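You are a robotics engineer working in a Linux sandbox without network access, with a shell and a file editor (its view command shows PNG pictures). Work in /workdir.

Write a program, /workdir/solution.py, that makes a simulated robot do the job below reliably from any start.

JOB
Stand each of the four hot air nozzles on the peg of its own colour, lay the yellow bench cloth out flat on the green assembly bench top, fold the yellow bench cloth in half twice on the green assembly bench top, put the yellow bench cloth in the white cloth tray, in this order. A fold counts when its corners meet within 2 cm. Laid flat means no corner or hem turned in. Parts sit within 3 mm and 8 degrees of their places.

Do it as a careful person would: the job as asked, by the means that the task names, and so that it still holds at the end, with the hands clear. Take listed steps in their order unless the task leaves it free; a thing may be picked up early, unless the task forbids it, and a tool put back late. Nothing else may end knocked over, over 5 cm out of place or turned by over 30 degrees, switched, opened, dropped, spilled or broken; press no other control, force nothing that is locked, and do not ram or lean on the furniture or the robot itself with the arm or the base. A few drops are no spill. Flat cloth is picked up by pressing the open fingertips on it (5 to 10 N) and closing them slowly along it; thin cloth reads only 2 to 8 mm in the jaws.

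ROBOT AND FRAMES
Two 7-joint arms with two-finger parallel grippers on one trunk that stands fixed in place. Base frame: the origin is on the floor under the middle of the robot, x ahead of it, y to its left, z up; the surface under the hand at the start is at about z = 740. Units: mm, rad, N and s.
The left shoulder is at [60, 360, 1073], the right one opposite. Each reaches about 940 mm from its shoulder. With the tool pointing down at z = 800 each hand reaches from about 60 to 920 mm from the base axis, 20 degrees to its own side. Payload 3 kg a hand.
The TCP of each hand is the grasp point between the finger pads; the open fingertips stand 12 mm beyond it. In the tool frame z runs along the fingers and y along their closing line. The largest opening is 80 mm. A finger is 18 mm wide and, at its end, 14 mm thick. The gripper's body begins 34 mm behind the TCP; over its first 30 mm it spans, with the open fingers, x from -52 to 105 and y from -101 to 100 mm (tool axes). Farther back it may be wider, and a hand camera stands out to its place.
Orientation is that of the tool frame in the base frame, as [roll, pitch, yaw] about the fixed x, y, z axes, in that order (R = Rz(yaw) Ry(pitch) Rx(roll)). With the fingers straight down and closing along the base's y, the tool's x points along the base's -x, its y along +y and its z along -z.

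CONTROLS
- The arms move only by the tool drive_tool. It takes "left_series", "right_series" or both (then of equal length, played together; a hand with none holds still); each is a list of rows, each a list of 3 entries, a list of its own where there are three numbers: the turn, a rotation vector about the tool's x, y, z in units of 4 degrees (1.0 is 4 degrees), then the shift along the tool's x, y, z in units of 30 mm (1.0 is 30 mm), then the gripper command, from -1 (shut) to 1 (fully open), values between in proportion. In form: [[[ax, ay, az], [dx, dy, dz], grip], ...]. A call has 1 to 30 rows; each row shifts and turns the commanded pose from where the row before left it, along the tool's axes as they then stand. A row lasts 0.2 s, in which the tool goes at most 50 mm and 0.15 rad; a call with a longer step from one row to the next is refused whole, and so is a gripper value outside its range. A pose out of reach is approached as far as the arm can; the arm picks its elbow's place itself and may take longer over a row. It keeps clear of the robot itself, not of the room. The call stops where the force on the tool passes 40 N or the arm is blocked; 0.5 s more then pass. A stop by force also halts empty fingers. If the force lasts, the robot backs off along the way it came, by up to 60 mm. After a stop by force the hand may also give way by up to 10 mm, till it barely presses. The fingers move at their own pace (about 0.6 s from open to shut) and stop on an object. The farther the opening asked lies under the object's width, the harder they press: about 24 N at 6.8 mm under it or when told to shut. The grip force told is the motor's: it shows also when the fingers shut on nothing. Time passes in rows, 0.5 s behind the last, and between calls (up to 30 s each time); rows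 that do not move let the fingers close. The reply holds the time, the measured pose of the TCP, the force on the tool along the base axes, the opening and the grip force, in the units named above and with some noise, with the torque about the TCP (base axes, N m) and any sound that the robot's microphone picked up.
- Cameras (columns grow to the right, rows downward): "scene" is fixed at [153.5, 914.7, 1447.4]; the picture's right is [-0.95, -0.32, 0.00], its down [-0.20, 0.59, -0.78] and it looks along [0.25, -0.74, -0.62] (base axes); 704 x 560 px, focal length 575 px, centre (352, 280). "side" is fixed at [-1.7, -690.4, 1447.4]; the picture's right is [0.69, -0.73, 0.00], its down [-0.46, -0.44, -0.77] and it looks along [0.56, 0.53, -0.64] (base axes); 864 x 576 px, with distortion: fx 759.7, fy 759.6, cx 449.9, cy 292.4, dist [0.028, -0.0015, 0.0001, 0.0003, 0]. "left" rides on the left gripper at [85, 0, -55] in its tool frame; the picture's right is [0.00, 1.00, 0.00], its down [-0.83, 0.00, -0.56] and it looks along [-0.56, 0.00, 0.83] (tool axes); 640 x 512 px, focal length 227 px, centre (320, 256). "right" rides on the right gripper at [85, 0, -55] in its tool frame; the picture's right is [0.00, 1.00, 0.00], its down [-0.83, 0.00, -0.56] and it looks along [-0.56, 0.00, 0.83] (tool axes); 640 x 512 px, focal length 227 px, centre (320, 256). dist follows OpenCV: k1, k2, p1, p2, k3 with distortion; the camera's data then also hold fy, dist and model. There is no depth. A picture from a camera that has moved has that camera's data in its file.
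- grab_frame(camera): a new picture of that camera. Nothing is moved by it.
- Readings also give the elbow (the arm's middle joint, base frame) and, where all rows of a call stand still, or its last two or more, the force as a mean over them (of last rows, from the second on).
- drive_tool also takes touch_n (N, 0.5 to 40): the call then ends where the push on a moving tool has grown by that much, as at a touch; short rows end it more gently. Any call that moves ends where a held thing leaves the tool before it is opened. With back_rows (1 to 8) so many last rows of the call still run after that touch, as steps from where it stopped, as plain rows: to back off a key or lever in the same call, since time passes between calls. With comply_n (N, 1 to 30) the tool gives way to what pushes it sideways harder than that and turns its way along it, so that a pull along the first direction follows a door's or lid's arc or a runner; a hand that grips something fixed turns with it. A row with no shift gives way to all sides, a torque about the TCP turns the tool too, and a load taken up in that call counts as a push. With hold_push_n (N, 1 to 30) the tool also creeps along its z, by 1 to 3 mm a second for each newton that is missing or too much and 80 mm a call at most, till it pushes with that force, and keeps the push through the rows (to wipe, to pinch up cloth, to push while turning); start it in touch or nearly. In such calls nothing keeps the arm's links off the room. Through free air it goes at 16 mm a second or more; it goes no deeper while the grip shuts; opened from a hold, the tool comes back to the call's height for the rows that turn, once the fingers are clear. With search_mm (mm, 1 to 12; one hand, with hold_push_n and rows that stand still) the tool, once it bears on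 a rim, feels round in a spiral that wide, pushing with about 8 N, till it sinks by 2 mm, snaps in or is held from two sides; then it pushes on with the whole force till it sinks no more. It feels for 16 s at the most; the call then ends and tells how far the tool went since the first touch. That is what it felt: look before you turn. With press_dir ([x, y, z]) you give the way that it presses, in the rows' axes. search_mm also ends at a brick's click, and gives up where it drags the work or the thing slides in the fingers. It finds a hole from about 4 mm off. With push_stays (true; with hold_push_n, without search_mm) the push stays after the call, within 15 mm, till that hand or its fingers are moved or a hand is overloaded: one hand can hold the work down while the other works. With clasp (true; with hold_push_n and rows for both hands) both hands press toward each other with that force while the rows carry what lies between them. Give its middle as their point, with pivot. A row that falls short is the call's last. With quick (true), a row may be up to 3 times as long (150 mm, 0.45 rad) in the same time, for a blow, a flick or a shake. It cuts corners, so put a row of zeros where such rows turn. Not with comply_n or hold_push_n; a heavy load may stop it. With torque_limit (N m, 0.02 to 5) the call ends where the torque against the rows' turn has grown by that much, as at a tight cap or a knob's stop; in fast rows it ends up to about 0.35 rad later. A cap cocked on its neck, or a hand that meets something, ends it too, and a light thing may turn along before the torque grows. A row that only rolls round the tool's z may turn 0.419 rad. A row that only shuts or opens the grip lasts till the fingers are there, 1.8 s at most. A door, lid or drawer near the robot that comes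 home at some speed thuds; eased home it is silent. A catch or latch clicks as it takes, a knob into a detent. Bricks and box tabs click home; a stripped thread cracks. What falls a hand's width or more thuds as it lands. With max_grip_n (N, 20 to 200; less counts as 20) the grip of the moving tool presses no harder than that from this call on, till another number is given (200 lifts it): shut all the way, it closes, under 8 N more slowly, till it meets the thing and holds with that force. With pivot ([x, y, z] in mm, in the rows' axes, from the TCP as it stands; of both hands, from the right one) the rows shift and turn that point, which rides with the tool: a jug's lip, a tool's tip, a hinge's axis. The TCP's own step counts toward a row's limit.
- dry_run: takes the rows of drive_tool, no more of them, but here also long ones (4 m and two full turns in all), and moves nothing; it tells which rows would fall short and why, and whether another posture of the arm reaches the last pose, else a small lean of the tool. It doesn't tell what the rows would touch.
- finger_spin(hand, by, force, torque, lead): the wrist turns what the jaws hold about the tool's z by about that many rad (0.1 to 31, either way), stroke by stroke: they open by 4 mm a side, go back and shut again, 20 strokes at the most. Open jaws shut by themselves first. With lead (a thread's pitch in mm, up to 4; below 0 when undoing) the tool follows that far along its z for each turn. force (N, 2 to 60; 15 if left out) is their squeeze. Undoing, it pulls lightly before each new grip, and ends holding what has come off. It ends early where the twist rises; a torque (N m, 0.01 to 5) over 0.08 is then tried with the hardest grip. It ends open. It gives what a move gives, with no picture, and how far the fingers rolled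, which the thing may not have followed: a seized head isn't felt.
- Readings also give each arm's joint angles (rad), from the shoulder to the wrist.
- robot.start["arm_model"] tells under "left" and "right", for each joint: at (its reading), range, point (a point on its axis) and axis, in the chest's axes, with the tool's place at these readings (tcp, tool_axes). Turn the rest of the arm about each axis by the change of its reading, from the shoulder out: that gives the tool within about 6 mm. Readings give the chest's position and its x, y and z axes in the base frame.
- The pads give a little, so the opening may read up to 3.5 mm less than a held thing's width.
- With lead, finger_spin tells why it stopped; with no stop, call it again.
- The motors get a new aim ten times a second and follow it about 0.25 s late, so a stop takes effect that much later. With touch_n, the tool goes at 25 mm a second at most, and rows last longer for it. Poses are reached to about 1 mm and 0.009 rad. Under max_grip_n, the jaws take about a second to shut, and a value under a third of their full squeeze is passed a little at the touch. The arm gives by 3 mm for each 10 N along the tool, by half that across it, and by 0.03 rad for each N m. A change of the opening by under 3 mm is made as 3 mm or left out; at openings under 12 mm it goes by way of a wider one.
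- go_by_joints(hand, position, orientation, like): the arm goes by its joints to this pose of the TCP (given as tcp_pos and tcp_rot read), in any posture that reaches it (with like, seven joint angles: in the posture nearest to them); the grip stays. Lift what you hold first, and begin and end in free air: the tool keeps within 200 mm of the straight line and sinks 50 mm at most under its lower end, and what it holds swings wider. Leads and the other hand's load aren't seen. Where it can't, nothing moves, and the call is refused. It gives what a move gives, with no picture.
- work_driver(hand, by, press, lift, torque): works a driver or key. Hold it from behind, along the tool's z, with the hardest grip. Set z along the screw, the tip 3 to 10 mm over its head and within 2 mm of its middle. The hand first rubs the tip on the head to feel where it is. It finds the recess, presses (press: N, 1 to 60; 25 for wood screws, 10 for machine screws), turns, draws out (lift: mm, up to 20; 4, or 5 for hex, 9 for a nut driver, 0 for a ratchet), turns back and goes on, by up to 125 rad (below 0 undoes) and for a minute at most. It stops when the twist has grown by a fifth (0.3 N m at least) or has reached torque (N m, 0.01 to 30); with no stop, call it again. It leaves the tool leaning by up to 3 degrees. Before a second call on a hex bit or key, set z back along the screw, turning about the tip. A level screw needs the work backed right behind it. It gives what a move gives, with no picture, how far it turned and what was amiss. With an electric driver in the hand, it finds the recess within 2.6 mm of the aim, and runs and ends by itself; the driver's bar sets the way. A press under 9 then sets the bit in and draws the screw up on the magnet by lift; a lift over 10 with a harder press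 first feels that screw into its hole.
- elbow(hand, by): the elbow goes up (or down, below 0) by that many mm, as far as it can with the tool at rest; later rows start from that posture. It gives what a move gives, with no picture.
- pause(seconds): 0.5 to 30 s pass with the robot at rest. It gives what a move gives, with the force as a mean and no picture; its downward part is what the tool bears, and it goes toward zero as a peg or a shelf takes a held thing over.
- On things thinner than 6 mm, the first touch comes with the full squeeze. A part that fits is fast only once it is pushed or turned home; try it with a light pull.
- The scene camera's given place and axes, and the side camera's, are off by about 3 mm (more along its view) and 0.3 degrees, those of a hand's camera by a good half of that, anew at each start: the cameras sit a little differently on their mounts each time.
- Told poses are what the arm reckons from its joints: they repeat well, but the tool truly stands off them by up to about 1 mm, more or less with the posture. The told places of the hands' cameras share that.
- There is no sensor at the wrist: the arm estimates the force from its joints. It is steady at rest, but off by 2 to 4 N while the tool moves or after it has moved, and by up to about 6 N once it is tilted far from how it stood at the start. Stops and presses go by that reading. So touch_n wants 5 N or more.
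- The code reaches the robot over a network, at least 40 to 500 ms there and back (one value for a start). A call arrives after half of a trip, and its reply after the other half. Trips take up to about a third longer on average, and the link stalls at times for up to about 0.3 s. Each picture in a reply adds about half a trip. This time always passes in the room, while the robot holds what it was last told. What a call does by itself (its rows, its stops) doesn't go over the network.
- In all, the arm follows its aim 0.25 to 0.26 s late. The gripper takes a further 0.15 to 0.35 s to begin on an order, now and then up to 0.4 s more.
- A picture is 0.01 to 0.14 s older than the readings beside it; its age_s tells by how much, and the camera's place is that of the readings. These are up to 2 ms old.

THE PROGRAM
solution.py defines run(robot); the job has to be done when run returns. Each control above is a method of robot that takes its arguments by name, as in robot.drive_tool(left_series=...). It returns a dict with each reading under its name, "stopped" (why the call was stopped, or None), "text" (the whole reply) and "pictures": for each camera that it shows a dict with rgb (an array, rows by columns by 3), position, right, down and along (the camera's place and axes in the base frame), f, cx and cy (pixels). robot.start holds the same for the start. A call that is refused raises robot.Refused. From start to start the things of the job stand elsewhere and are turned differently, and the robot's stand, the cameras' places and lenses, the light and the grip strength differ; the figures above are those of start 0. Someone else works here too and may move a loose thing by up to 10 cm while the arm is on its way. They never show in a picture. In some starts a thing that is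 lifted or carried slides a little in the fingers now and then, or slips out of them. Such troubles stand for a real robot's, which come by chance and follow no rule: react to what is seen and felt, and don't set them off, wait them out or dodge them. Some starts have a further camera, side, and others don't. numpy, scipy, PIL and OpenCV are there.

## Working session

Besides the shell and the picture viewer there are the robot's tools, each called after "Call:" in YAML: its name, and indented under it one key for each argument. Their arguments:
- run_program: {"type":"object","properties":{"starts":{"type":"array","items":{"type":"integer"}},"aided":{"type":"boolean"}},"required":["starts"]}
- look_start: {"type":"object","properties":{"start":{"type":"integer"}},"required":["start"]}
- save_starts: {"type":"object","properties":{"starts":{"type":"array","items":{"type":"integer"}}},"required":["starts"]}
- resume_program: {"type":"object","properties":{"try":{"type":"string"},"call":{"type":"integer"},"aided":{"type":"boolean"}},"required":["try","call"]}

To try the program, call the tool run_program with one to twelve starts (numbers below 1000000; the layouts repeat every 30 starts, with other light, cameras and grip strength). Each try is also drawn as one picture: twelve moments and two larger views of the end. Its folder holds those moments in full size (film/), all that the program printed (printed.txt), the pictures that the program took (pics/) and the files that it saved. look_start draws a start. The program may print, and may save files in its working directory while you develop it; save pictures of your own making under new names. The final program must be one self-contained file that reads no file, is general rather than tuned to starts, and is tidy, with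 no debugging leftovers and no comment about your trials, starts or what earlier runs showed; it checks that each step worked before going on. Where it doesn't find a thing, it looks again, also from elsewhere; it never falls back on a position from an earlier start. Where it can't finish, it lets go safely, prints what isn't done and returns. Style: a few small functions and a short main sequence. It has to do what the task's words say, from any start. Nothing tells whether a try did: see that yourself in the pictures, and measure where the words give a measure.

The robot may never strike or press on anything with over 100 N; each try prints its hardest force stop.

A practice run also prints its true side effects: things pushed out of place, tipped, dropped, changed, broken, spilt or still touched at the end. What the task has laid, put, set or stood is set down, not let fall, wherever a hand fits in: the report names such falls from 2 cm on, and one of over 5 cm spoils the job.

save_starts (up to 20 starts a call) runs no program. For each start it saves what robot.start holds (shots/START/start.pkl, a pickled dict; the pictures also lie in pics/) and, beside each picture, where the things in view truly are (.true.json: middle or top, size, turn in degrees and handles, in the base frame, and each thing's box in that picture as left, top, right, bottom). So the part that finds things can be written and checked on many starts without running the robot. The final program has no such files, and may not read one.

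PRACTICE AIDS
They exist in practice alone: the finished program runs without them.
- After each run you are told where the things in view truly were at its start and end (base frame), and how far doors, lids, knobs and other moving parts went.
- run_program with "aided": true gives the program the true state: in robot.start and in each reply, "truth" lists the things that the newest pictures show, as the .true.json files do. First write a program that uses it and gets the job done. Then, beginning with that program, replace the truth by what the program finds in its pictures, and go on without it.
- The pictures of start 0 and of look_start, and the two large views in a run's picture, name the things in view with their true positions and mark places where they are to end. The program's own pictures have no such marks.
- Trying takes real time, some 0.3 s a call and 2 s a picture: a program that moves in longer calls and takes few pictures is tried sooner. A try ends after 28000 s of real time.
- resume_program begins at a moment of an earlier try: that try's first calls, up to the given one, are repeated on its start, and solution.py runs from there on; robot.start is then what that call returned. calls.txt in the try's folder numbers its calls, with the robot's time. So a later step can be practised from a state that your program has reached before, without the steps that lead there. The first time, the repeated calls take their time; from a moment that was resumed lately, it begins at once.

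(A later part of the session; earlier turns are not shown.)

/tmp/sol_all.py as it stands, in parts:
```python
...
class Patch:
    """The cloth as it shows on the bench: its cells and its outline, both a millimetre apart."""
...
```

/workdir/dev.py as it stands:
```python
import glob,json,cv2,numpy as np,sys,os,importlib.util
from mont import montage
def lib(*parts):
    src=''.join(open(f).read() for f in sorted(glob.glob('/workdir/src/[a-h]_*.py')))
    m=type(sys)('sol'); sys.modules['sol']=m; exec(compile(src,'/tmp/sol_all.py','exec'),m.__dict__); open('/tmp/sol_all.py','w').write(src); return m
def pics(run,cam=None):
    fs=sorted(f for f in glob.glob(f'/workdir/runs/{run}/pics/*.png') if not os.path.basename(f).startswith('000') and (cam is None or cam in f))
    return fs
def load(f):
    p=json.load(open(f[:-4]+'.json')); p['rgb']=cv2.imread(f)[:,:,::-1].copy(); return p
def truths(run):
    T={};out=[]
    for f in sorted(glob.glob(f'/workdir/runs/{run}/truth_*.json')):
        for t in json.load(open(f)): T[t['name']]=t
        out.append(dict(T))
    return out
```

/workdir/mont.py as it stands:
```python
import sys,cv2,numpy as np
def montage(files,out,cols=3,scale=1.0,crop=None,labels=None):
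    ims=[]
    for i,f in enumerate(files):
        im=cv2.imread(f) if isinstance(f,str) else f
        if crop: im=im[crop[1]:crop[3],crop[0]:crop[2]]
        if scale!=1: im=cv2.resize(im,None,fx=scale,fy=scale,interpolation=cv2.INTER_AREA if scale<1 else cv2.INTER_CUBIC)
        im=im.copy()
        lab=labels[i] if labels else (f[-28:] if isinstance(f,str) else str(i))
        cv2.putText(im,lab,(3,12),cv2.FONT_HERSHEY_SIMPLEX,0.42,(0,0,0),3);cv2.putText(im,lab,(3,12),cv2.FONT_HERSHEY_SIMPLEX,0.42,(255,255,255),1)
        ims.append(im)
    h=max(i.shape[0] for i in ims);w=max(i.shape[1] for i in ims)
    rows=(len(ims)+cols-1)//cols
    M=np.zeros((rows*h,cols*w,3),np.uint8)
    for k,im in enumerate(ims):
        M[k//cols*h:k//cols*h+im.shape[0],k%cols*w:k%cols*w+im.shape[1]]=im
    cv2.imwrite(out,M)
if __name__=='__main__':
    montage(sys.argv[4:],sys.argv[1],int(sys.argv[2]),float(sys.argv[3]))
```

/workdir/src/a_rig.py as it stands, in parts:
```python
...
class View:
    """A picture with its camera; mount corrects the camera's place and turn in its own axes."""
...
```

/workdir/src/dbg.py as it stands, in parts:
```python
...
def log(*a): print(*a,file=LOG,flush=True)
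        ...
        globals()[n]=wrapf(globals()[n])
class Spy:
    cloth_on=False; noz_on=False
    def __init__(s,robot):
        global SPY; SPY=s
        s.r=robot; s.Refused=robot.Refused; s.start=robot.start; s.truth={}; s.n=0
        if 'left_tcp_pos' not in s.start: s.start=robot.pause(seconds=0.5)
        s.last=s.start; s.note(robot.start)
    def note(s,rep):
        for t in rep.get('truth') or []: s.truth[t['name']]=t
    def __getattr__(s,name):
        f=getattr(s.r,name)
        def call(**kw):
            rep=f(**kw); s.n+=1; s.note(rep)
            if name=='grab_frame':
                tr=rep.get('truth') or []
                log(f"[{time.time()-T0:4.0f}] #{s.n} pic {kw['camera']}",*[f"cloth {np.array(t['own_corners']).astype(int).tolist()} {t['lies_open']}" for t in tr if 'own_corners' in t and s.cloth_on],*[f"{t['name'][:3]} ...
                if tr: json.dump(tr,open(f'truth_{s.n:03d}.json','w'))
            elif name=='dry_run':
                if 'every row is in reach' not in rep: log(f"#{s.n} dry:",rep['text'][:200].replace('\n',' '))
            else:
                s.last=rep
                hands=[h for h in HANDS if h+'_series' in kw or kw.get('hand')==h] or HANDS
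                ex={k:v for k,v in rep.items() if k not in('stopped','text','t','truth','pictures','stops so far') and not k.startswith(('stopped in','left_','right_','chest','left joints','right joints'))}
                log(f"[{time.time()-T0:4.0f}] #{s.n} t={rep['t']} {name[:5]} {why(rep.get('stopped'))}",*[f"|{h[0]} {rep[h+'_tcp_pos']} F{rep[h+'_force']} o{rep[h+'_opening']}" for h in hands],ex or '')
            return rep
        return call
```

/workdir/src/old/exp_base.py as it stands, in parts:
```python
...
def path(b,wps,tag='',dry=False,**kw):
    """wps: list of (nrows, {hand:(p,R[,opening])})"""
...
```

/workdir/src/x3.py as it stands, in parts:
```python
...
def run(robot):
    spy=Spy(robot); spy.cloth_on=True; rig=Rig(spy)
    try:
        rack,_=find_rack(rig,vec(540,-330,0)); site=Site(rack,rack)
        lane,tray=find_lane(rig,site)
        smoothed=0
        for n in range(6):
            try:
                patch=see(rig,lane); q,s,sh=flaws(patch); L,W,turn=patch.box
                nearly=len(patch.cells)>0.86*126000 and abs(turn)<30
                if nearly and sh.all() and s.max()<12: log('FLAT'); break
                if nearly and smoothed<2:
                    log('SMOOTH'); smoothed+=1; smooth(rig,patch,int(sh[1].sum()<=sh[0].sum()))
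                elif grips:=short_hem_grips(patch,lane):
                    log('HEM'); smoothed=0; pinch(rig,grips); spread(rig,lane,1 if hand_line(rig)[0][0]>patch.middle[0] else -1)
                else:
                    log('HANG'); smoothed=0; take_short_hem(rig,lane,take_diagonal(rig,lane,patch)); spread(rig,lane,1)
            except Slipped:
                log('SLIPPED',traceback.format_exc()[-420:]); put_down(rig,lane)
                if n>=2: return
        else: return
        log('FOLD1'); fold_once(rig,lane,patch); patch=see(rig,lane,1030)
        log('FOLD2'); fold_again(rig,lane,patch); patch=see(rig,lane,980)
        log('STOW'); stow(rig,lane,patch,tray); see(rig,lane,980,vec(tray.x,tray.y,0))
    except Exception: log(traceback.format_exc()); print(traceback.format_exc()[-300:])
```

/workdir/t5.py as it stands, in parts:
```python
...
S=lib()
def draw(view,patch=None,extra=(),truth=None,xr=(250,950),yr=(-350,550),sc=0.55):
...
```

Call:
run_program:
  starts: [0,1,10]
  aided: true

```text
start 0: the program ran to its end; ended at 124 s after 61 calls; force stops 0; side effects: none; picture: runs/017_start0/film.png
truly, at the start (base frame, mm): fine nozzle middle [442.0, -249.0, 769.0], turned 41.0 degrees; small nozzle middle [515.0, -213.0, 769.0], turned 78.0 degrees; medium nozzle middle [390.0, -384.0, 751.0], turned -123.0 degrees; wide nozzle middle [469.0, -307.0, 769.0], turned -85.0 degrees; yellow bench cloth middle [534.0, 97.0, 766.0], its own corners [[578.0, 140.0, 741.0], [627.0, 75.0, 750.0], [516.0, 14.0, 745.0], [523.0, 235.0, 741.0]], 17% lying open; green assembly bench top top [700.0, 60.0, 740.0], turned -90.0 degrees; white cloth tray top [562.0, 409.0, 744.0], turned 85.0 degrees; nozzle rack middle [585.0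, -300.0, 760.0], turned -90.0 degrees; nozzle panel middle [535.0, -300.0, 744.0], turned -90.0 degrees; cloth tray middle [562.0, 409.0, 755.0], turned -95.0 degrees
truly, at the end (base frame, mm): fine nozzle middle [442.0, -249.0, 769.0], turned 41.0 degrees; small nozzle middle [515.0, -213.0, 769.0], turned 78.0 degrees; medium nozzle middle [390.0, -384.0, 751.0], turned -123.0 degrees; wide nozzle middle [469.0, -307.0, 769.0], turned -85.0 degrees; yellow bench cloth middle [537.0, 10.0, 756.0], its own corners [[580.0, 73.0, 741.0], [612.0, 89.0, 741.0], [569.0, -88.0, 748.0], [438.0, -131.0, 741.0]], 27% lying open; green assembly bench top top [700.0, 60.0, 740.0], turned -90.0 degrees; white cloth tray top [562.0, 409.0, 744.0], turned 85.0 degrees; nozzle rack middle [585.0, -300.0, 760.0], turned -90.0 degrees; nozzle panel middle [535.0, -300.0, 744.0], turned -90.0 degrees; cloth tray middle [562.0, 409.0, 755.0], turned -95.0 degrees

start 1: the program ran to its end; ended at 345 s after 134 calls; force stops 1, the hardest at 40 N; side effects: none; picture: runs/017_start1/film.png
truly, at the start (base frame, mm): fine nozzle middle [445.0, -275.0, 769.0], turned -131.0 degrees; small nozzle middle [525.0, -153.0, 751.0], turned 10.0 degrees; medium nozzle middle [432.0, -446.0, 751.0], turned 22.0 degrees; wide nozzle middle [495.0, -309.0, 769.0], turned 55.0 degrees; yellow bench cloth middle [530.0, 33.0, 761.0], its own corners [[588.0, 73.0, 741.0], [611.0, -3.0, 754.0], [488.0, -30.0, 763.0], [553.0, 161.0, 741.0]], 18% lying open; green assembly bench top top [700.0, 60.0, 740.0], turned -90.0 degrees; white cloth tray top [619.0, 380.0, 744.0], turned 87.0 degrees; nozzle rack middle [585.0, -300.0, 760.0], turned -90.0 degrees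; nozzle panel middle [535.0, -300.0, 744.0], turned -90.0 degrees; cloth tray middle [619.0, 380.0, 755.0], turned -93.0 degrees
truly, at the end (base frame, mm): fine nozzle middle [445.0, -275.0, 769.0], turned -131.0 degrees; small nozzle middle [515.0, -153.0, 751.0], turned 27.0 degrees; medium nozzle middle [432.0, -446.0, 751.0], turned 22.0 degrees; wide nozzle middle [495.0, -309.0, 769.0], turned 55.0 degrees; yellow bench cloth middle [611.0, 319.0, 758.0], its own corners [[597.0, 186.0, 741.0], [560.0, 161.0, 744.0], [708.0, 290.0, 756.0], [599.0, 305.0, 745.0]], 30% lying open; green assembly bench top top [700.0, 60.0, 740.0], turned -90.0 degrees; white cloth tray top [619.0, 380.0, 744.0], turned 87.0 degrees; nozzle rack middle [585.0, -300.0, 760.0], turned -90.0 degrees; cloth tray middle [619.0, 380.0, 755.0], turned -93.0 degrees; nozzle panel middle [535.0, -300.0, 744.0], turned -90.0 degrees

start 10: the program ran to its end; ended at 91 s after 49 calls; force stops 2, the hardest at 40 N; side effects: none; picture: runs/017_start10/film.png
truly, at the start (base frame, mm): fine nozzle middle [294.0, -461.0, 752.0], turned 77.0 degrees; small nozzle middle [391.0, -372.0, 769.0], turned -23.0 degrees; medium nozzle middle [292.0, -423.0, 751.0], turned 76.0 degrees; wide nozzle middle [294.0, -312.0, 752.0], turned -87.0 degrees; yellow bench cloth middle [445.0, -10.0, 760.0], its own corners [[499.0, 23.0, 741.0], [549.0, -42.0, 751.0], [413.0, -92.0, 741.0], [452.0, 122.0, 743.0]], 18% lying open; green assembly bench top top [600.0, -40.0, 740.0], turned -90.0 degrees; white cloth tray top [469.0, 277.0, 744.0], turned 76.0 degrees; nozzle rack middle [485.0, -400.0, 760.0], turned -90.0 degrees; nozzle panel middle [435.0, -400.0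, 744.0], turned -90.0 degrees; cloth tray middle [469.0, 277.0, 755.0], turned -104.0 degrees
truly, at the end (base frame, mm): fine nozzle middle [294.0, -461.0, 752.0], turned 77.0 degrees; small nozzle middle [391.0, -372.0, 769.0], turned -23.0 degrees; medium nozzle middle [292.0, -423.0, 751.0], turned 76.0 degrees; wide nozzle middle [294.0, -312.0, 752.0], turned -87.0 degrees; yellow bench cloth middle [593.0, -48.0, 759.0], its own corners [[513.0, 19.0, 743.0], [644.0, -101.0, 741.0], [484.0, -159.0, 741.0], [567.0, -55.0, 773.0]], 23% lying open; green assembly bench top top [600.0, -40.0, 740.0], turned -90.0 degrees; white cloth tray top [469.0, 277.0, 744.0], turned 76.0 degrees; nozzle rack middle [485.0, -400.0, 760.0], turned -90.0 degrees; nozzle panel middle [435.0, -400.0, 744.0], turned -90.0 degrees; cloth tray middle [469.0, 277.0, 755.0], turned -104.0 degrees; repair jig middle [745.0, 90.0, 556.0], turned -90.0 degrees
```

```bash
cd /workdir; cat > csum.sh <<'E'
#!/bin/sh
# cloth summary: sh csum.sh RUN
for d in /workdir/runs/$1*; do echo "== $d"; grep -E '^(HANG|HEM|SMOOTH|FLAT|FOLD|STOW|SLIPPED|Traceback|STEP|   SEE|   NOTE)|line [0-9]+, in|pic .*cloth|FORCE-STOP|LEFT-TOOL|out of reach|heard' $d/log.txt | sed -e 's/File "[^"]*", //' -e 's/\[ *\([0-9]*\)\] /\1 /' -e 's/, /,/g' | cut -c1-${2:-190}; done
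E
cut -c1-200 runs/017_start0/log.txt | sed 's/, /,/g' | head -100
```

```text
[   2] #1 t=1.5 drive  |r [560.1,-330.4,900.7] F[-0.7,0.5,-0.9] o79.9 
[   3] #2 pic right cloth [[578,140,741],[627,75,750],[516,14,745],[523,235,741]] 0.17
[   8] #3 t=5.5 drive  |l [586.2,383.0,1100.1] F[-0.6,-0.2,-0.5] o79.9 
[   9] #4 pic left cloth [[578,140,741],[627,75,750],[516,14,745],[523,235,741]] 0.17
   > find_lane = (Lane(372.0,51.0,arr(242,4)),Tray(563.8,409.5,-5.3))
[  13] #5 t=9.4 drive  |r [522.1,-259.2,979.7] F[0.0,-0.1,-0.8] o79.9 
[  15] #6 t=11.7 drive  |l [581.9,50.0,1100.6] F[1.2,-0.8,-1.6] o79.9 
[  17] #7 pic left cloth [[578,140,741],[627,75,750],[516,14,745],[523,235,741]] 0.17
   SEE box [200.0,152.7,-55.1] area 22034 quad [[[456.0,159.0],[526.0,236.0]],[[536.0,6.0],[624.0,79.0]]] short [247.8,234.6] sharp [[0,0],[0,0]]
HANG
[  19] #8 t=13.2 drive  |r [522.0,-259.7,979.6] F[-0.5,0.8,-0.2] o79.9 
[  22] #9 t=15.7 drive  |l [523.8,207.7,785.0] F[0.0,-0.9,-0.2] o33.8 
[  28] #10 t=17.7 drive  |l [524.1,207.6,754.1] F[0.2,0.0,8.7] o33.8 
[  47] #11 t=22.0 drive  |l [525.6,205.5,754.4] F[1.4,0.0,7.1] o0.0 
[  51] #12 t=23.1 drive  |l [523.6,206.0,775.4] F[1.7,-2.0,-0.9] o0.0 
SLIPPED str)],'=',short(r)[:600]); return r
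  File "solution.py",line 907,in take_tip
    pinch(rig,{taker: grip})
    ~~~~~^^^^^^^^^^^^^^^^^^^^
  File "solution.py",line 854,in pinch
    hold(rig,{hand: [rig.aim[hand].moved(25 * UP,step=13)] for hand in grips})
    ~~~~^^^^^^^^^^^^^^^^^^^^^^^^^^^^^^^^^^^^^^^^^^^^^^^^^^^^^^^^^^^^^^^^^^^^^^^^
  File "solution.py",line 838,in hold
    raise Slipped
<run_path>.Slipped

[  56] #13 t=24.2 drive  |l [523.9,206.4,829.8] F[1.1,0.5,-1.7] o0.0 |r [522.1,-259.3,979.8] F[-0.5,0.0,-0.1] o79.9 
[  58] #14 t=25.9 drive  |l [522.4,360.8,980.1] F[1.9,-2.7,-0.9] o79.6 
[  59] #15 t=26.8 drive  |r [521.7,-259.2,980.0] F[-0.2,0.1,-0.2] o79.9 
[  60] #16 t=27.7 drive  |r [521.7,-259.2,980.0] F[-0.2,0.1,0.0] o79.9 
[  63] #17 t=30.0 drive  |l [581.8,50.7,1100.8] F[0.8,-0.7,-0.5] o79.6 
[  64] #18 pic left cloth [[578,140,741],[627,75,750],[504,14,741],[508,237,741]] 0.17
   SEE box [199.1,163.4,-48.9] area 22261 quad [[[454.0,158.0],[511.0,238.0]],[[516.0,14.0],[625.0,78.0]]] short [263.4,223.9] sharp [[0,1],[0,0]]
HANG
[  66] #19 t=31.4 drive  |r [521.8,-259.1,980.0] F[-0.2,0.0,-0.3] o79.9 
[  69] #20 t=33.9 drive  |l [515.5,210.1,785.1] F[0.8,-2.5,-1.0] o33.8 
[  75] #21 t=36.3 drive TOUCH row 5 ( |l [516.0,210.1,754.3] F[1.2,-0.8,1.9] o33.8 
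[  79] #22 t=37.2 drive  |l [516.1,210.1,754.0] F[-5.1,1.2,14.1] o33.8 
[  93] #23 t=40.5 drive  |l [516.2,208.5,754.0] F[1.7,0.7,5.3] o2.2 
[  99] #24 t=41.6 drive  |l [516.0,207.9,776.3] F[-0.6,-1.7,-2.9] o2.2 
   > take_tip = left
[ 131] #25 t=47.3 drive  |l [571.3,265.4,984.6] F[0.9,-0.8,0.7] o2.2 
[ 141] #26 t=49.3 drive  |r [571.2,-8.7,999.8] F[-1.0,0.2,0.1] o79.9 
[ 144] #27 pic right cloth [[513,151,741],[623,40,743],[555,184,755],[579,282,954]] 0.22
[ 155] #28 t=51.8 drive  |r [615.1,68.4,784.5] F[-0.2,0.3,-1.3] o34.6 
[ 165] #29 t=53.9 drive  |r [615.0,69.7,755.0] F[-3.1,-0.2,7.8] o33.8 
[ 179] #30 t=56.8 drive  |r [616.4,70.3,755.2] F[2.2,-0.9,6.8] o0.0 
[ 184] #31 t=57.9 drive  |r [614.2,71.1,775.8] F[-0.6,0.8,-1.6] o0.0 
SLIPPED str)],'=',short(r)[:600]); return r
  File "solution.py",line 907,in take_tip
    pinch(rig,{taker: grip})
    ~~~~~^^^^^^^^^^^^^^^^^^^^
  File "solution.py",line 854,in pinch
    hold(rig,{hand: [rig.aim[hand].moved(25 * UP,step=13)] for hand in grips})
    ~~~~^^^^^^^^^^^^^^^^^^^^^^^^^^^^^^^^^^^^^^^^^^^^^^^^^^^^^^^^^^^^^^^^^^^^^^^^
  File "solution.py",line 838,in hold
    raise Slipped
<run_path>.Slipped

[ 189] #32 t=59.0 drive  |l [571.6,265.1,984.6] F[1.8,-0.6,-0.6] o2.2 |r [614.1,71.1,829.3] F[-0.4,0.6,-2.0] o0.0 
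[ 203] #33 t=61.5 drive  |r [520.7,-258.8,980.3] F[0.4,0.1,-0.5] o79.6 
[ 221] #34 t=64.2 drive  |l [591.6,50.5,799.3] F[1.2,-1.2,1.2] o2.2 
[ 230] #35 t=66.5 drive  |l [591.5,50.4,869.5] F[-0.1,-0.9,0.8] o40.0 
[ 231] #36 t=67.3 drive  |r [521.4,-258.7,980.4] F[-0.3,-0.7,-0.2] o79.6 
[ 233] #37 t=69.2 drive  |l [580.9,50.5,1098.9] F[-0.6,-1.6,-0.8] o79.6 
[ 235] #38 pic left cloth [[510,149,741],[619,38,741],[544,95,764],[588,62,773]] 0.22
   SEE box [222.6,187.3,-62.4] area 29028 quad [[[509.0,141.0],[628.0,178.0]],[[590.0,-56.0],[671.0,15.0]]] short [206.7,250.7] sharp [[0,0],[1,0]]
HANG
[ 238] #39 t=71.9 drive  |l [520.9,360.5,979.2] F[1.5,-0.9,0.9] o79.6 
[ 241] #40 t=74.2 drive  |r [592.4,-28.5,786.2] F[0.0,0.4,-0.1] o33.5 
[ 249] #41 t=76.3 drive  |r [592.9,-28.1,754.6] F[-2.4,-0.6,7.0] o33.1 
[ 284] #42 t=84.2 drive  |r [594.3,-27.1,754.8] F[-1.4,-1.5,5.3] o3.6 
[ 291] #43 t=85.8 drive  |r [592.5,-26.9,776.1] F[-0.7,0.7,-1.6] o2.2 
   > take_tip = right
[ 317] #44 t=91.3 drive  |r [571.6,-163.7,986.0] F[0.2,1.1,-0.3] o2.2 
[ 325] #45 t=93.2 drive  |l [570.9,110.0,999.3] F[0.2,-0.7,0.5] o79.6 
[ 327] #46 pic left cloth [[532,76,742],[607,43,741],[576,-275,847],[528,-103,929]] 0.24
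[ 335] #47 t=95.5 drive  |l [631.5,54.7,784.4] F[0.0,-0.6,-0.1] o33.8 
[ 344] #48 t=97.6 drive  |l [631.9,54.3,755.2] F[-0.7,-0.4,8.4] o33.8 
[ 365] #49 t=102.0 drive  |l [632.6,52.2,755.2] F[-2.6,0.8,8.9] o6.8 
[ 372] #50 t=103.3 drive  |l [630.9,52.5,774.6] F[-1.1,0.5,-0.3] o3.2 
   > take_tip left = left
   > hand_line = ([602.0,-55.5,880.5],225.2,-15.4)
   > take_diagonal = left
   > hand_line = ([602.0,-55.5,880.5],225.2,-15.4)
[ 389] #51 t=105.8 drive  |l [699.6,243.4,1029.7] F[-0.2,-16.0,-1.3] o2.5 |r [700.0,-142.1,1030.2] F[-0.9,11.6,-0.9] o2.2 
[ 399] #52 t=107.5 drive TOUCH row 5 ( |l [699.7,255.2,1030.6] F[0.2,-6.7,-0.5] o2.5 |r [700.8,-153.8,1030.7] F[-0.8,6.6,-1.2] o1.8 
   > hand_line = ([700.2,50.7,1030.6],409.0,0.2)
   > hand_line = ([700.2,50.7,1030.6],409.0,0.2)
[ 413] #53 t=110.4 drive  |l [443.7,251.5,794.6] F[0.1,-6.1,-1.1] o2.5 |r [442.3,-152.3,795.6] F[0.6,4.2,-0.6] o1.8 
[ 419] #54 t=111.5 drive  |r [441.2,-128.5,778.3] F[-1.0,-0.2,-0.1] o1.8 
[ 428] #55 t=113.8 drive  |r [441.4,-126.7,870.7] F[0.3,0.3,-0.4] o40.0 
[ 437] #56 t=115.8 drive  |r [604.7,-12.0,1058.9] F[-1.5,-0.4,-0.8] o79.9 
[ 439] #57 pic right cloth [[531,243,741],[523,257,741],[571,-102,748],[435,-142,741]] 0.39
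SLIPPED Traceback (most recent call last):
  File "solution.py",line 1115,in run
    log('HANG'); smoothed=0; take_short_hem(rig,lane,take_diagonal(rig,lane,patch)); spread(rig,lane,1)
                             ~~~~~~~~~~~~~~^^^^^^^^^^^^^^^^^^^^^^^^^^^^^^^^^^^^^^^^
  File "solution.py",line 949,in take_short_hem
    raise Slipped
```

```bash
cd /workdir; python3 - <<'E'
p='/workdir/src/dbg.py'; s=open(p).read()
s=s.replace("class Spy:","def where(): return ' < '.join(f'{f.name}:{f.lineno}' for f in traceback.extract_tb(__import__('sys').exc_info()[2])[::-1] if f.name not in('g','run'))\nclass Spy:")
open(p,'w').write(s)
E
sed -i "s/traceback.format_exc()\[-420:\]/where()/" src/x3.py
cat > cv.py <<'E'
# python3 cv.py out.png run [first last] ... : ortho montage of the cloth pictures
from dev import *
from t5 import draw,S
def cloth_truth(run):
    out=[]
    for l in open(f'/workdir/runs/{run}/log.txt'):
        if ' pic ' in l:
            n=l.split('#')[1].split()[0]
            out.append((n,eval(l.split('cloth ')[1].rsplit(' ',1)[0]) if 'cloth' in l else None,l.split()[-1]))
    return out
def tiles(run,a=0,b=99,sc=0.4,**k):
    ims=[];lab=[]
    for f,(n,T,op) in list(zip(pics(run),cloth_truth(run)))[a:b]:
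        v=S.View(load(f))
        try: p=S.Patch(v)
        except S.Slipped: p=None
        ims.append(draw(v,p,truth=T,sc=sc,**k));lab.append(f'{run[:3]}/{run[9:]} #{n} {os.path.basename(f)[4]} {op}')
    return ims,lab
if __name__=='__main__':
    I=[];L=[]
    sc=float(sys.argv[1]);cols=int(sys.argv[2])
    for a in sys.argv[3:]:
        r,*x=a.split(':'); i,l=tiles(r,*[int(t) if t else None for t in x],sc=sc,xr=(300,920),yr=(-300,400)); I+=i;L+=l
    montage(I,'view/a.png',cols,labels=L); print(len(I))
E
python3 cv.py 0.4 7 017_start0:2 017_start10:2 017_start1:2; sh csum.sh 017_start1/ 150 | grep -v 'line '
```

```text
25
== /workdir/runs/017_start1/calls.txt
== /workdir/runs/017_start1/film
== /workdir/runs/017_start1/film.png
== /workdir/runs/017_start1/log.txt
== /workdir/runs/017_start1/pics
== /workdir/runs/017_start1/printed.txt
== /workdir/runs/017_start1/solution.py
== /workdir/runs/017_start1/truth_002.json
== /workdir/runs/017_start1/truth_004.json
== /workdir/runs/017_start1/truth_007.json
== /workdir/runs/017_start1/truth_015.json
== /workdir/runs/017_start1/truth_026.json
== /workdir/runs/017_start1/truth_036.json
== /workdir/runs/017_start1/truth_044.json
== /workdir/runs/017_start1/truth_055.json
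== /workdir/runs/017_start1/truth_062.json
== /workdir/runs/017_start1/truth_070.json
== /workdir/runs/017_start1/truth_081.json
== /workdir/runs/017_start1/truth_091.json
== /workdir/runs/017_start1/truth_102.json
== /workdir/runs/017_start1/truth_106.json
== /workdir/runs/017_start1/truth_116.json
== /workdir/runs/017_start1/truth_125.json
== /workdir/runs/017_start1/truth_134.jsongrep: /workdir/runs/017_start1/calls.txt/log.txt: Not a directory
grep: /workdir/runs/017_start1/film/log.txt: No such file or directory
grep: /workdir/runs/017_start1/film.png/log.txt: Not a directory
grep: /workdir/runs/017_start1/log.txt/log.txt: Not a directory
grep: /workdir/runs/017_start1/pics/log.txt: No such file or directory
grep: /workdir/runs/017_start1/printed.txt/log.txt: Not a directory
grep: /workdir/runs/017_start1/solution.py/log.txt: Not a directory
grep: /workdir/runs/017_start1/truth_002.json/log.txt: Not a directory
grep: /workdir/runs/017_start1/truth_004.json/log.txt: Not a directory
grep: /workdir/runs/017_start1/truth_007.json/log.txt: Not a directory
grep: /workdir/runs/017_start1/truth_015.json/log.txt: Not a directory
grep: /workdir/runs/017_start1/truth_026.json/log.txt: Not a directory
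grep: /workdir/runs/017_start1/truth_036.json/log.txt: Not a directory
grep: /workdir/runs/017_start1/truth_044.json/log.txt: Not a directory
grep: /workdir/runs/017_start1/truth_055.json/log.txt: Not a directory
grep: /workdir/runs/017_start1/truth_062.json/log.txt: Not a directory
grep: /workdir/runs/017_start1/truth_070.json/log.txt: Not a directory
grep: /workdir/runs/017_start1/truth_081.json/log.txt: Not a directory
grep: /workdir/runs/017_start1/truth_091.json/log.txt: Not a directory
grep: /workdir/runs/017_start1/truth_102.json/log.txt: Not a directory
grep: /workdir/runs/017_start1/truth_106.json/log.txt: Not a directory
grep: /workdir/runs/017_start1/truth_116.json/log.txt: Not a directory
grep: /workdir/runs/017_start1/truth_125.json/log.txt: Not a directory
grep: /workdir/runs/017_start1/truth_134.json/log.txt: Not a directory
```

```bash
cd /workdir; cat > csum.sh <<'E'
#!/bin/bash
# cloth summary: bash csum.sh 'RUNGLOB' [width]
for d in /workdir/runs/$1; do echo "== $(basename $d)"; grep -E '^(HANG|HEM|SMOOTH|FLAT|FOLD|STOW|SLIPPED|Traceback|STEP|   SEE|   NOTE)|pic .*cloth|FORCE-STOP|LEFT-TOOL|out of reach|heard' $d/log.txt | sed -e 's/\[ *\([0-9]*\)\] /\1 /' -e 's/, /,/g' -e 's/\.0\([],]\)/\1/g' | cut -c1-${2:-190}; done
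E
bash csum.sh 017_start1 170; sed 's/, /,/g' runs/017_start10/log.txt | grep -B2 -A2 FORCE | cut -c1-150
```

```text
== 017_start1
3 #2 pic right cloth [[588,73,741],[611,-3,754],[488,-30,763],[553,161,741]] 0.18
8 #4 pic left cloth [[588,73,741],[611,-3,754],[488,-30,763],[553,161,741]] 0.18
17 #7 pic left cloth [[588,73,741],[611,-3,754],[488,-30,763],[553,161,741]] 0.18
   SEE box [195.2,154,-68.2] area 23867 quad [[[457,111],[553,158]],[[499,-63],[608,-6]]] short [241.6,247.2] sharp [[0,1],[1,0]]
HANG
114 #15 pic left cloth [[623,156,742],[609,-43,743],[570,-189,962],[652,-160,746]] 0.24
232 #26 pic right cloth [[449,295,791],[634,108,741],[403,-135,745],[637,-47,741]] 0.54
350 #36 pic left cloth [[781,188,741],[796,-96,741],[394,-98,742],[472,117,741]] 0.76
   SEE box [404.8,297.9,1.3] area 94175 quad [[[394,-100],[443,141]],[[790,-101],[783,182]]] short [23.5,77.5] sharp [[1,0],[0,0]]
HANG
429 #44 pic right cloth [[577,280,982],[557,265,757],[612,2,743],[525,171,742]] 0.2
624 #55 pic left cloth [[431,233,771],[618,117,742],[522,-228,750],[565,-41,741]] 0.47
SLIPPED Traceback (most recent call last):
711 #62 pic left cloth [[389,231,755],[616,118,741],[599,-15,744],[567,-54,743]] 0.33
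   SEE box [308.4,191.1,-26.3] area 42475 quad [[[403,31],[391,229]],[[566,-56],[615,117]]] short [235.2,169.3] sharp [[0,0],[1,1]]
HANG
770 #70 pic right cloth [[564,279,991],[622,219,755],[553,-27,748],[596,57,746]] 0.2
872 #81 pic left cloth [[426,261,741],[590,96,750],[426,-223,788],[626,-44,741]] 0.47
970 #91 pic left cloth [[396,180,747],[479,-90,750],[806,-111,741],[778,172,741]] 0.84
   SEE box [417.6,294.3,-1.3] area 105888 quad [[[466,-91],[395,178]],[[803,-114],[789,172]]] short [82.2,25.7] sharp [[0,1],[0,1]]
HEM
1069 #102 pic left cloth [[432,187,741],[415,-107,746],[830,-112,746],[824,180,741]] 0.97
   SEE box [423.1,303,-0.9] area 121833 quad [[[411,-111],[433,185]],[[829,-117],[824,176]]] short [2.3,28.7] sharp [[1,1],[1,1]]
SMOOTH
1080 #103 t=263.4 drive FORCE-STOP row 22  |l [862.5,166.7,758.4] F[1.9,0.7,1.5] o0.0 |r [868,-106.9,761.4] F[1.4,0.5,0.5] o0.0 
1099 #106 pic left cloth [[462,181,743],[469,-115,746],[882,-112,741],[876,182,741]] 0.99
   SEE box [420.7,302,0] area 125131 quad [[[466,-119],[462,179]],[[879,-116],[874,178]]] short [6.5,8.7] sharp [[1,1],[1,1]]
FLAT
FOLD1
1189 #116 pic left cloth [[755,51,741],[512,-118,745],[509,-125,747],[751,45,741]] 0.51
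   SEE box [309.9,214.7,34.9] area 64506 quad [[[507,-130],[388,45]],[[753,50],[638,216]]] short [115.5,116.6] sharp [[1,1],[1,1]]
FOLD2
1268 #125 pic left cloth [[573,112,741],[459,41,747],[571,-57,744],[657,-44,753]] 0.34
   SEE box [279.6,229.9,-59.8] area 43598 quad [[[468,107],[634,181]],[[571,-60],[735,15]]] short [223.6,225.4] sharp [[0,0],[1,1]]
STOW
1339 #134 pic left cloth [[597,186,741],[560,161,744],[708,290,756],[599,305,745]] 0.3
   SEE box [295.2,186.1,63.3] area 38178 quad [[[650,181],[498,243]],[[733,314],[627,445]]] short [262.8,179.9] sharp [[0,0],[0,0]]
[  69] #21 t=36.4 drive TOUCH row 5 ( |l [427.9,103.8,754.1] F[-2.2,2.0,4.7] o34.1 
[  72] #22 t=37.2 drive  |l [428.0,103.8,753.8] F[-4.5,4.4,18.6] o34.1 
[  82] #23 t=39.9 drive FORCE-STOP row 8 ( |l [427.1,102.8,754.4] F[0.4,0.9,3.0] o0.0 
[  87] #24 t=40.9 drive  |l [427.4,102.7,753.9] F[-0.1,0.8,6.7] o0.0 
[  90] #25 t=41.9 drive  |l [427.2,103.3,776.6] F[1.2,-0.2,2.1] o0.0 
--
[ 113] #34 t=54.9 drive TOUCH row 5 ( |l [425.6,104.8,754.1] F[1.5,0.3,3.7] o34.1 
[ 116] #35 t=55.7 drive  |l [425.6,104.8,753.9] F[-1.5,1.8,10.3] o34.1 
[ 122] #36 t=57.1 drive FORCE-STOP row 2 ( |l [425.1,105.1,754.2] F[0.8,-0.6,2.4] o26.2 
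[ 128] #37 t=58.2 drive  |l [425.9,104.3,753.9] F[-0.1,-0.6,8.4] o2.6 
[ 133] #38 t=59.2 drive  |l [425.6,105.3,776.0] F[0.8,0.2,0.8] o2.6 
```

View /workdir/view/a.png

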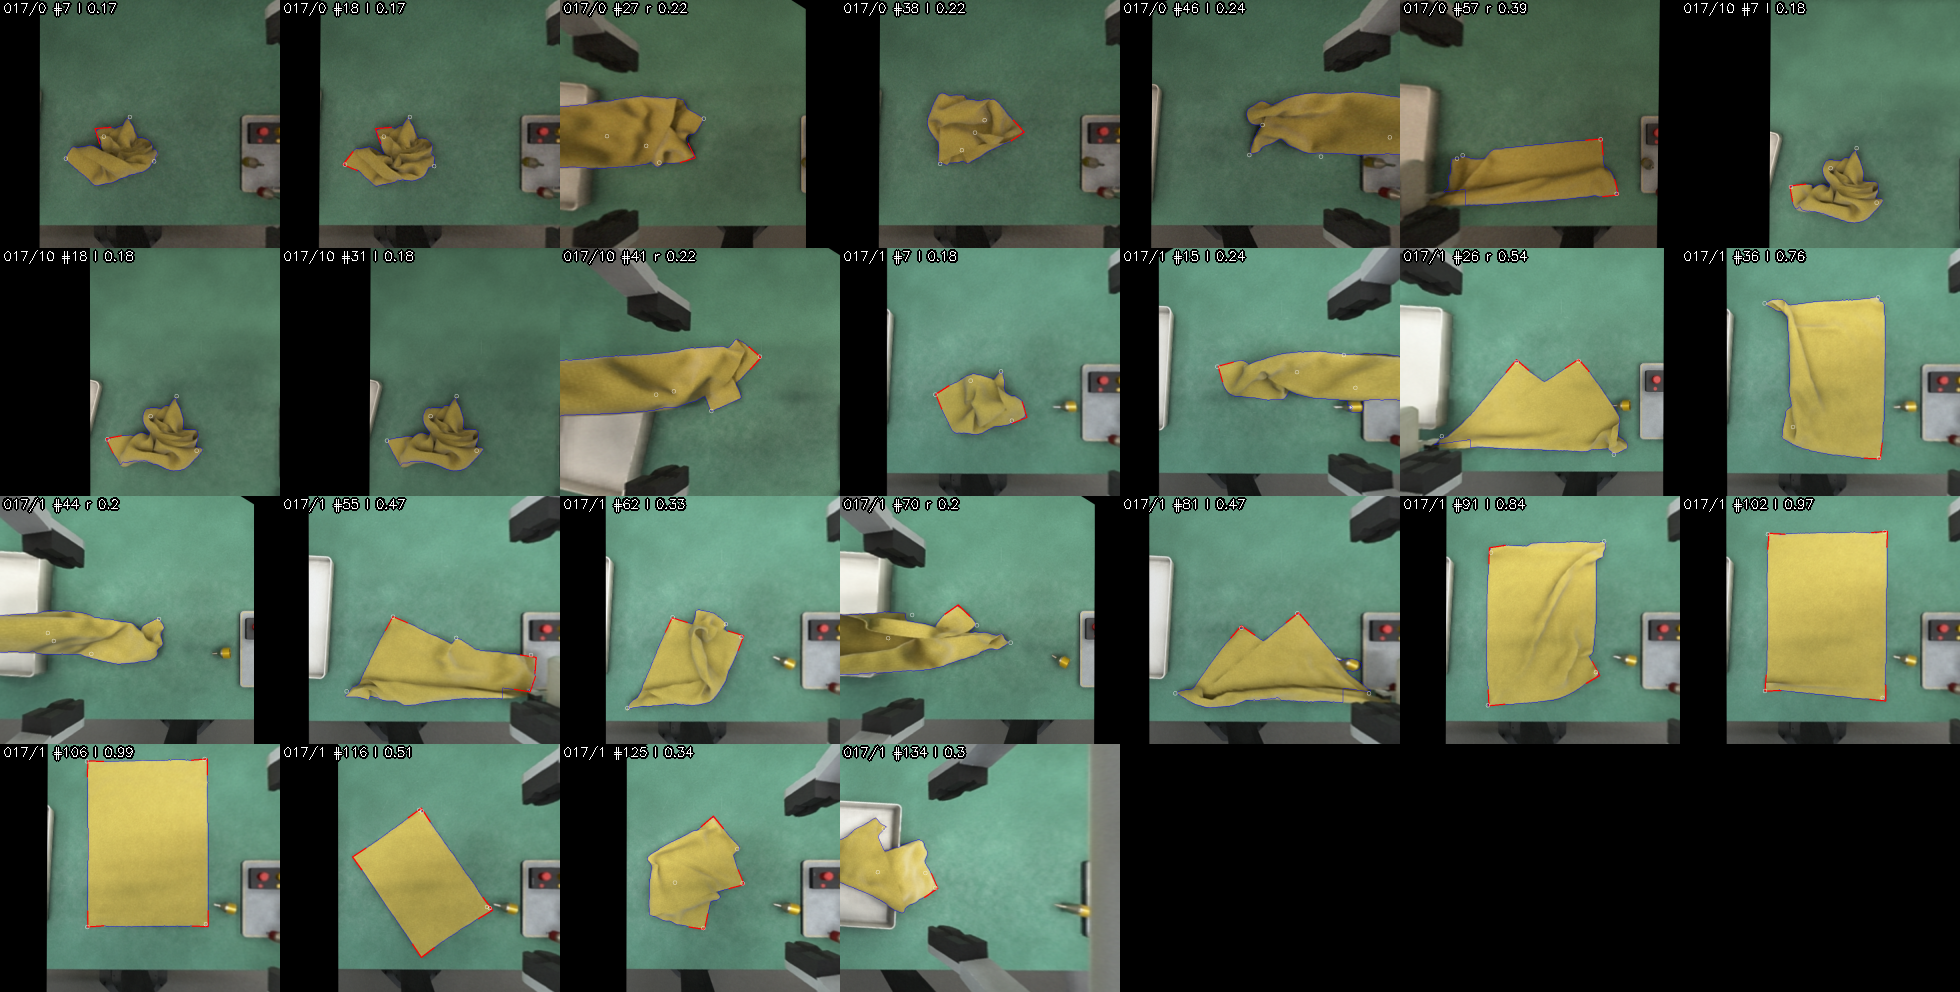

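```bash
cd /workdir; sed -n '/^SMOOTH/,$p' runs/017_start1/log.txt | sed 's/, /,/g' | cut -c1-170; tail -32 runs/017_start1/calls.txt | cut -c1-80 | head -24; cat runs/010_start0/printed.txt | cut -c1-170 | head -24
```

```text
SMOOTH
[1080] #103 t=263.4 drive FORCE-STOP row 22  |l [862.5,166.7,758.4] F[1.9,0.7,1.5] o0.0 |r [868.0,-106.9,761.4] F[1.4,0.5,0.5] o0.0 
[1091] #104 t=266.4 drive  |r [519.8,-274.6,977.8] F[1.5,1.4,0.9] o80.1 
[1097] #105 t=270.1 drive  |l [581.7,31.7,1099.6] F[2.0,-0.4,-2.2] o80.1 
[1099] #106 pic left cloth [[462,181,743],[469,-115,746],[882,-112,741],[876,182,741]] 0.99
   SEE box [420.7,302.0,0.0] area 125131 quad [[[466.0,-119.0],[462.0,179.0]],[[879.0,-116.0],[874.0,178.0]]] short [6.5,8.7] sharp [[1,1],[1,1]]
FLAT
FOLD1
   > fold_line = ([672.7,-121.0,742.0],[668.1,179.0,742.0],[-0.02,1.0,0.0])
[1104] #107 t=274.1 drive  |l [668.2,161.3,784.5] F[1.2,0.2,0.1] o35.7 |r [673.0,-103.5,784.3] F[1.5,1.1,0.0] o36.0 
[1109] #108 t=276.3 drive  |l [668.6,161.0,754.0] F[-0.5,-0.2,5.2] o35.7 |r [672.9,-103.9,754.0] F[-1.1,0.1,6.7] o36.0 
[1138] #109 t=284.8 drive  |l [669.6,160.3,753.8] F[0.8,0.3,5.3] o3.0 |r [673.3,-102.5,753.8] F[0.2,-1.1,5.9] o2.4 
[1143] #110 t=286.0 drive  |l [668.3,159.4,775.6] F[1.0,-0.2,-1.2] o3.0 |r [672.3,-102.4,775.0] F[1.2,0.6,-0.6] o2.4 
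   > hand_line = ([670.4,29.0,776.0],262.0,0.9)
   > hand_line = ([670.4,29.0,776.0],262.0,0.9)
[1170] #111 t=292.7 drive  |l [664.9,140.3,780.3] F[3.1,-1.1,-1.4] o3.0 |r [446.6,-10.2,777.8] F[1.5,0.1,0.3] o2.4 
[1177] #112 t=294.1 drive  |l [630.2,189.4,764.2] F[2.1,-1.4,-2.5] o3.0 |r [412.4,39.0,762.1] F[0.7,0.7,1.4] o2.4 
[1182] #113 t=296.2 drive  |l [625.3,195.7,870.5] F[0.1,-0.3,-0.7] o39.9 |r [407.2,45.2,867.7] F[0.8,1.0,1.6] o40.5 
[1185] #114 t=299.3 drive  |r [518.9,-274.8,978.0] F[1.8,0.3,-0.4] o80.1 
[1187] #115 t=301.8 drive  |l [581.7,32.1,1029.8] F[1.9,-1.4,-1.9] o79.8 
[1189] #116 pic left cloth [[755,51,741],[512,-118,745],[509,-125,747],[751,45,741]] 0.51
   SEE box [309.9,214.7,34.9] area 64506 quad [[[507.0,-130.0],[388.0,45.0]],[[753.0,50.0],[638.0,216.0]]] short [115.5,116.6] sharp [[1,1],[1,1]]
FOLD2
   > fold_line = ([631.7,-42.2,742.0],[511.8,132.0,742.0],[-0.57,0.82,0.0])
[1193] #117 t=305.8 drive  |l [521.4,116.6,785.0] F[2.6,-1.0,-1.7] o36.0 |r [624.4,-31.3,784.2] F[0.5,1.6,-0.1] o45.9 
[1198] #118 t=307.9 drive  |l [522.0,116.2,754.3] F[1.6,0.3,4.9] o35.7 |r [624.8,-30.9,754.5] F[-2.1,-1.3,8.8] o45.9 
[1210] #119 t=310.2 drive  |l [523.5,115.5,754.2] F[-0.9,2.2,10.4] o4.5 |r [614.5,-14.5,754.2] F[3.0,-2.1,8.6] o5.1 
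[1220] #120 t=311.9 drive  |l [522.6,115.4,775.4] F[2.8,-3.7,-1.2] o4.2 |r [612.8,-14.0,775.3] F[0.2,0.5,0.6] o2.4 
   > hand_line = ([567.5,51.1,776.0],158.4,34.5)
   > hand_line = ([567.5,51.1,776.0],158.4,34.5)
[1252] #121 t=316.9 drive  |l [633.8,159.0,764.7] F[3.2,-1.4,1.4] o4.2 |r [688.6,7.8,764.1] F[1.4,0.9,0.4] o2.4 
[1260] #122 t=318.8 drive  |l [640.7,161.5,869.3] F[1.0,-0.7,-3.1] o40.2 |r [695.9,10.1,869.4] F[1.3,0.2,-0.7] o40.5 
[1265] #123 t=321.8 drive  |r [519.0,-276.1,978.7] F[1.2,0.9,0.7] o80.1 
[1267] #124 t=323.8 drive  |l [580.7,31.8,979.4] F[2.4,-0.6,-1.4] o80.1 
[1268] #125 pic left cloth [[573,112,741],[459,41,747],[571,-57,744],[657,-44,753]] 0.34
   SEE box [279.6,229.9,-59.8] area 43598 quad [[[468.0,107.0],[634.0,181.0]],[[571.0,-60.0],[735.0,15.0]]] short [223.6,225.4] sharp [[0,0],[1,1]]
STOW
[1272] #126 t=326.5 drive  |l [665.6,109.2,784.6] F[3.0,-2.1,-1.4] o45.6 
[1277] #127 t=328.6 drive  |l [665.6,109.7,754.4] F[-1.8,1.1,6.5] o44.7 
[1290] #128 t=331.5 drive  |l [648.9,98.8,754.2] F[3.1,-1.4,4.8] o9.9 
[1295] #129 t=332.6 drive  |l [646.9,98.5,775.7] F[1.5,0.7,-1.3] o9.3 
[1324] #130 t=338.4 drive  |l [622.1,433.2,771.5] F[0.5,-1.4,-2.9] o9.9 
[1333] #131 t=340.7 drive  |l [621.8,432.9,871.3] F[2.3,-0.1,-3.3] o39.9 
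[1334] #132 t=341.6 drive  |r [518.9,-275.3,978.3] F[0.1,0.2,0.0] o80.1 
[1337] #133 t=344.8 drive  |l [619.4,373.9,981.3] F[3.5,-1.7,-1.3] o79.8 
[1339] #134 pic left cloth [[597,186,741],[560,161,744],[708,290,756],[599,305,745]] 0.3
   SEE box [295.2,186.1,63.3] area 38178 quad [[[650.0,181.0],[498.0,243.0]],[[733.0,314.0],[627.0,445.0]]] short [262.8,179.9] sharp [[0,0],[0,0]]
103 263.4 s drive_tool
104 266.4 s drive_tool
105 270.1 s drive_tool
106 270.3 s grab_frame
107 274.1 s drive_tool
108 276.3 s drive_tool
109 284.8 s drive_tool
110 286.0 s drive_tool
111 292.7 s drive_tool
112 294.1 s drive_tool
113 296.2 s drive_tool
114 299.3 s drive_tool
115 301.8 s drive_tool
116 302.0 s grab_frame
117 305.8 s drive_tool
118 307.9 s drive_tool
119 310.2 s drive_tool
120 311.9 s drive_tool
121 316.9 s drive_tool
122 318.8 s drive_tool
123 321.8 s drive_tool
124 323.8 s drive_tool
125 324.0 s grab_frame
126 326.5 s drive_tool
[   3] t=167.2   |l [680.5, 239.6, 859.1] F[0.4, -1.5, 1.3] o79.9 |r [680.2, -138.9, 861.6] F[-1.8, -0.1, -0.8] o79.9
   pic 1 left [[582, -157, 741], [599, -139, 741], [597, 241, 741], [590, 256, 750]] 0.49
   pic 2 right [[582, -157, 741], [599, -139, 741], [597, 241, 741], [590, 256, 750]] 0.49
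[   8] t=169.9   |l [664.7, 236.7, 830.1] F[0.6, -0.9, -2.1] o43.9 |r [664.6, -137.8, 828.5] F[-0.9, -0.6, 1.2] o43.9
[  10] t=171.0   |l [665.2, 235.7, 765.4] F[0.1, -0.5, 0.8] o43.9 |r [664.6, -137.7, 765.5] F[-1.1, -0.1, -0.1] o43.9
[  14] t=172.4   |l [665.4, 235.9, 754.7] F[-1.7, -1.3, 9.2] o43.9 |r [665.6, -138.4, 755.1] F[-5.3, -0.9, 8.8] o44.3
[  27] t=175.4 pinch ends  |l [665.9, 235.2, 754.8] F[-1.4, -3.4, 7.7] o2.5 |r [666.8, -119.4, 755.5] F[-0.6, -5.1, 9.6] o7.2
[  35] t=177.0 lift  |l [665.6, 235.8, 795.4] F[0.0, -0.3, -1.2] o2.5 |r [665.2, -118.1, 795.8] F[-0.9, -0.4, -1.9] o2.5
   pic 3 left [[596, -146, 761], [609, -130, 757], [598, 259, 752], [615, 257, 768]] 0.45
   pic 4 right [[596, -146, 761], [609, -130, 757], [598, 259, 752], [615, 257, 768]] 0.45
[  43] t=178.4   |l [664.7, 236.1, 757.9] F[0.4, -1.0, -1.3] o2.5 |r [666.5, -118.5, 758.1] F[-0.2, -1.2, 2.1] o2.5
[  49] t=179.9   |l [665.1, 235.9, 759.0] F[-0.1, -0.3, -0.6] o39.6 |r [665.7, -117.9, 758.7] F[-0.7, -1.1, -1.3] o39.6
[  53] t=181.1   |l [665.1, 235.8, 828.9] F[0.4, 0.6, -1.2] o39.6 |r [665.4, -118.1, 829.1] F[-0.1, 0.9, -0.5] o39.6
[  55] t=182.5   |l [582.8, 160.2, 830.1] F[-0.1, -3.0, -0.1] o39.6 |r [722.4, -59.8, 829.6] F[-0.9, -0.7, -0.5] o39.6
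[  57] t=183.6   |l [583.3, 159.8, 764.8] F[1.8, -0.2, 0.2] o39.6 |r [722.3, -60.2, 765.7] F[-2.1, -0.5, -0.1] o39.6
[  61] t=184.9   |l [583.7, 160.0, 756.2] F[-2.3, 0.4, 10.8] o39.6 |r [722.1, -59.7, 754.8] F[-2.6, -1.2, 7.3] o39.6
[  87] t=194.0 pinch sides  |l [584.5, 160.0, 756.2] F[2.2, -0.3, 11.7] o4.7 |r [722.3, -58.7, 754.5] F[-1.7, 0.4, 6.2] o2.9
[  94] t=195.6 lift  |l [583.0, 160.4, 796.3] F[1.1, -1.8, -0.5] o2.2 |r [721.5, -59.9, 795.2] F[-0.1, 0.2, -0.9] o2.9
   pic 5 left [[592, -133, 742], [610, -128, 741], [587, 251, 741], [580, 235, 741]] 0.44
   pic 6 right [[592, -133, 742], [610, -128, 741], [587, 251, 741], [580, 235, 741]] 0.44
[ 103] t=197.2   |l [582.2, 160.5, 758.0] F[2.7, -1.0, -2.4] o2.2 |r [721.9, -60.0, 757.6] F[-1.9, 1.5, -0.7] o2.9
[ 110] t=198.7   |l [582.6, 160.3, 759.1] F[2.1, -0.2, -1.7] o40.3 |r [721.8, -59.4, 758.1] F[-1.4, 0.9, -1.5] o40.0
[ 113] t=199.9   |l [582.1, 160.5, 829.6] F[0.9, -1.2, -1.7] o40.3 |r [721.7, -59.9, 828.3] F[-1.4, 0.3, -0.7] o40.0
```

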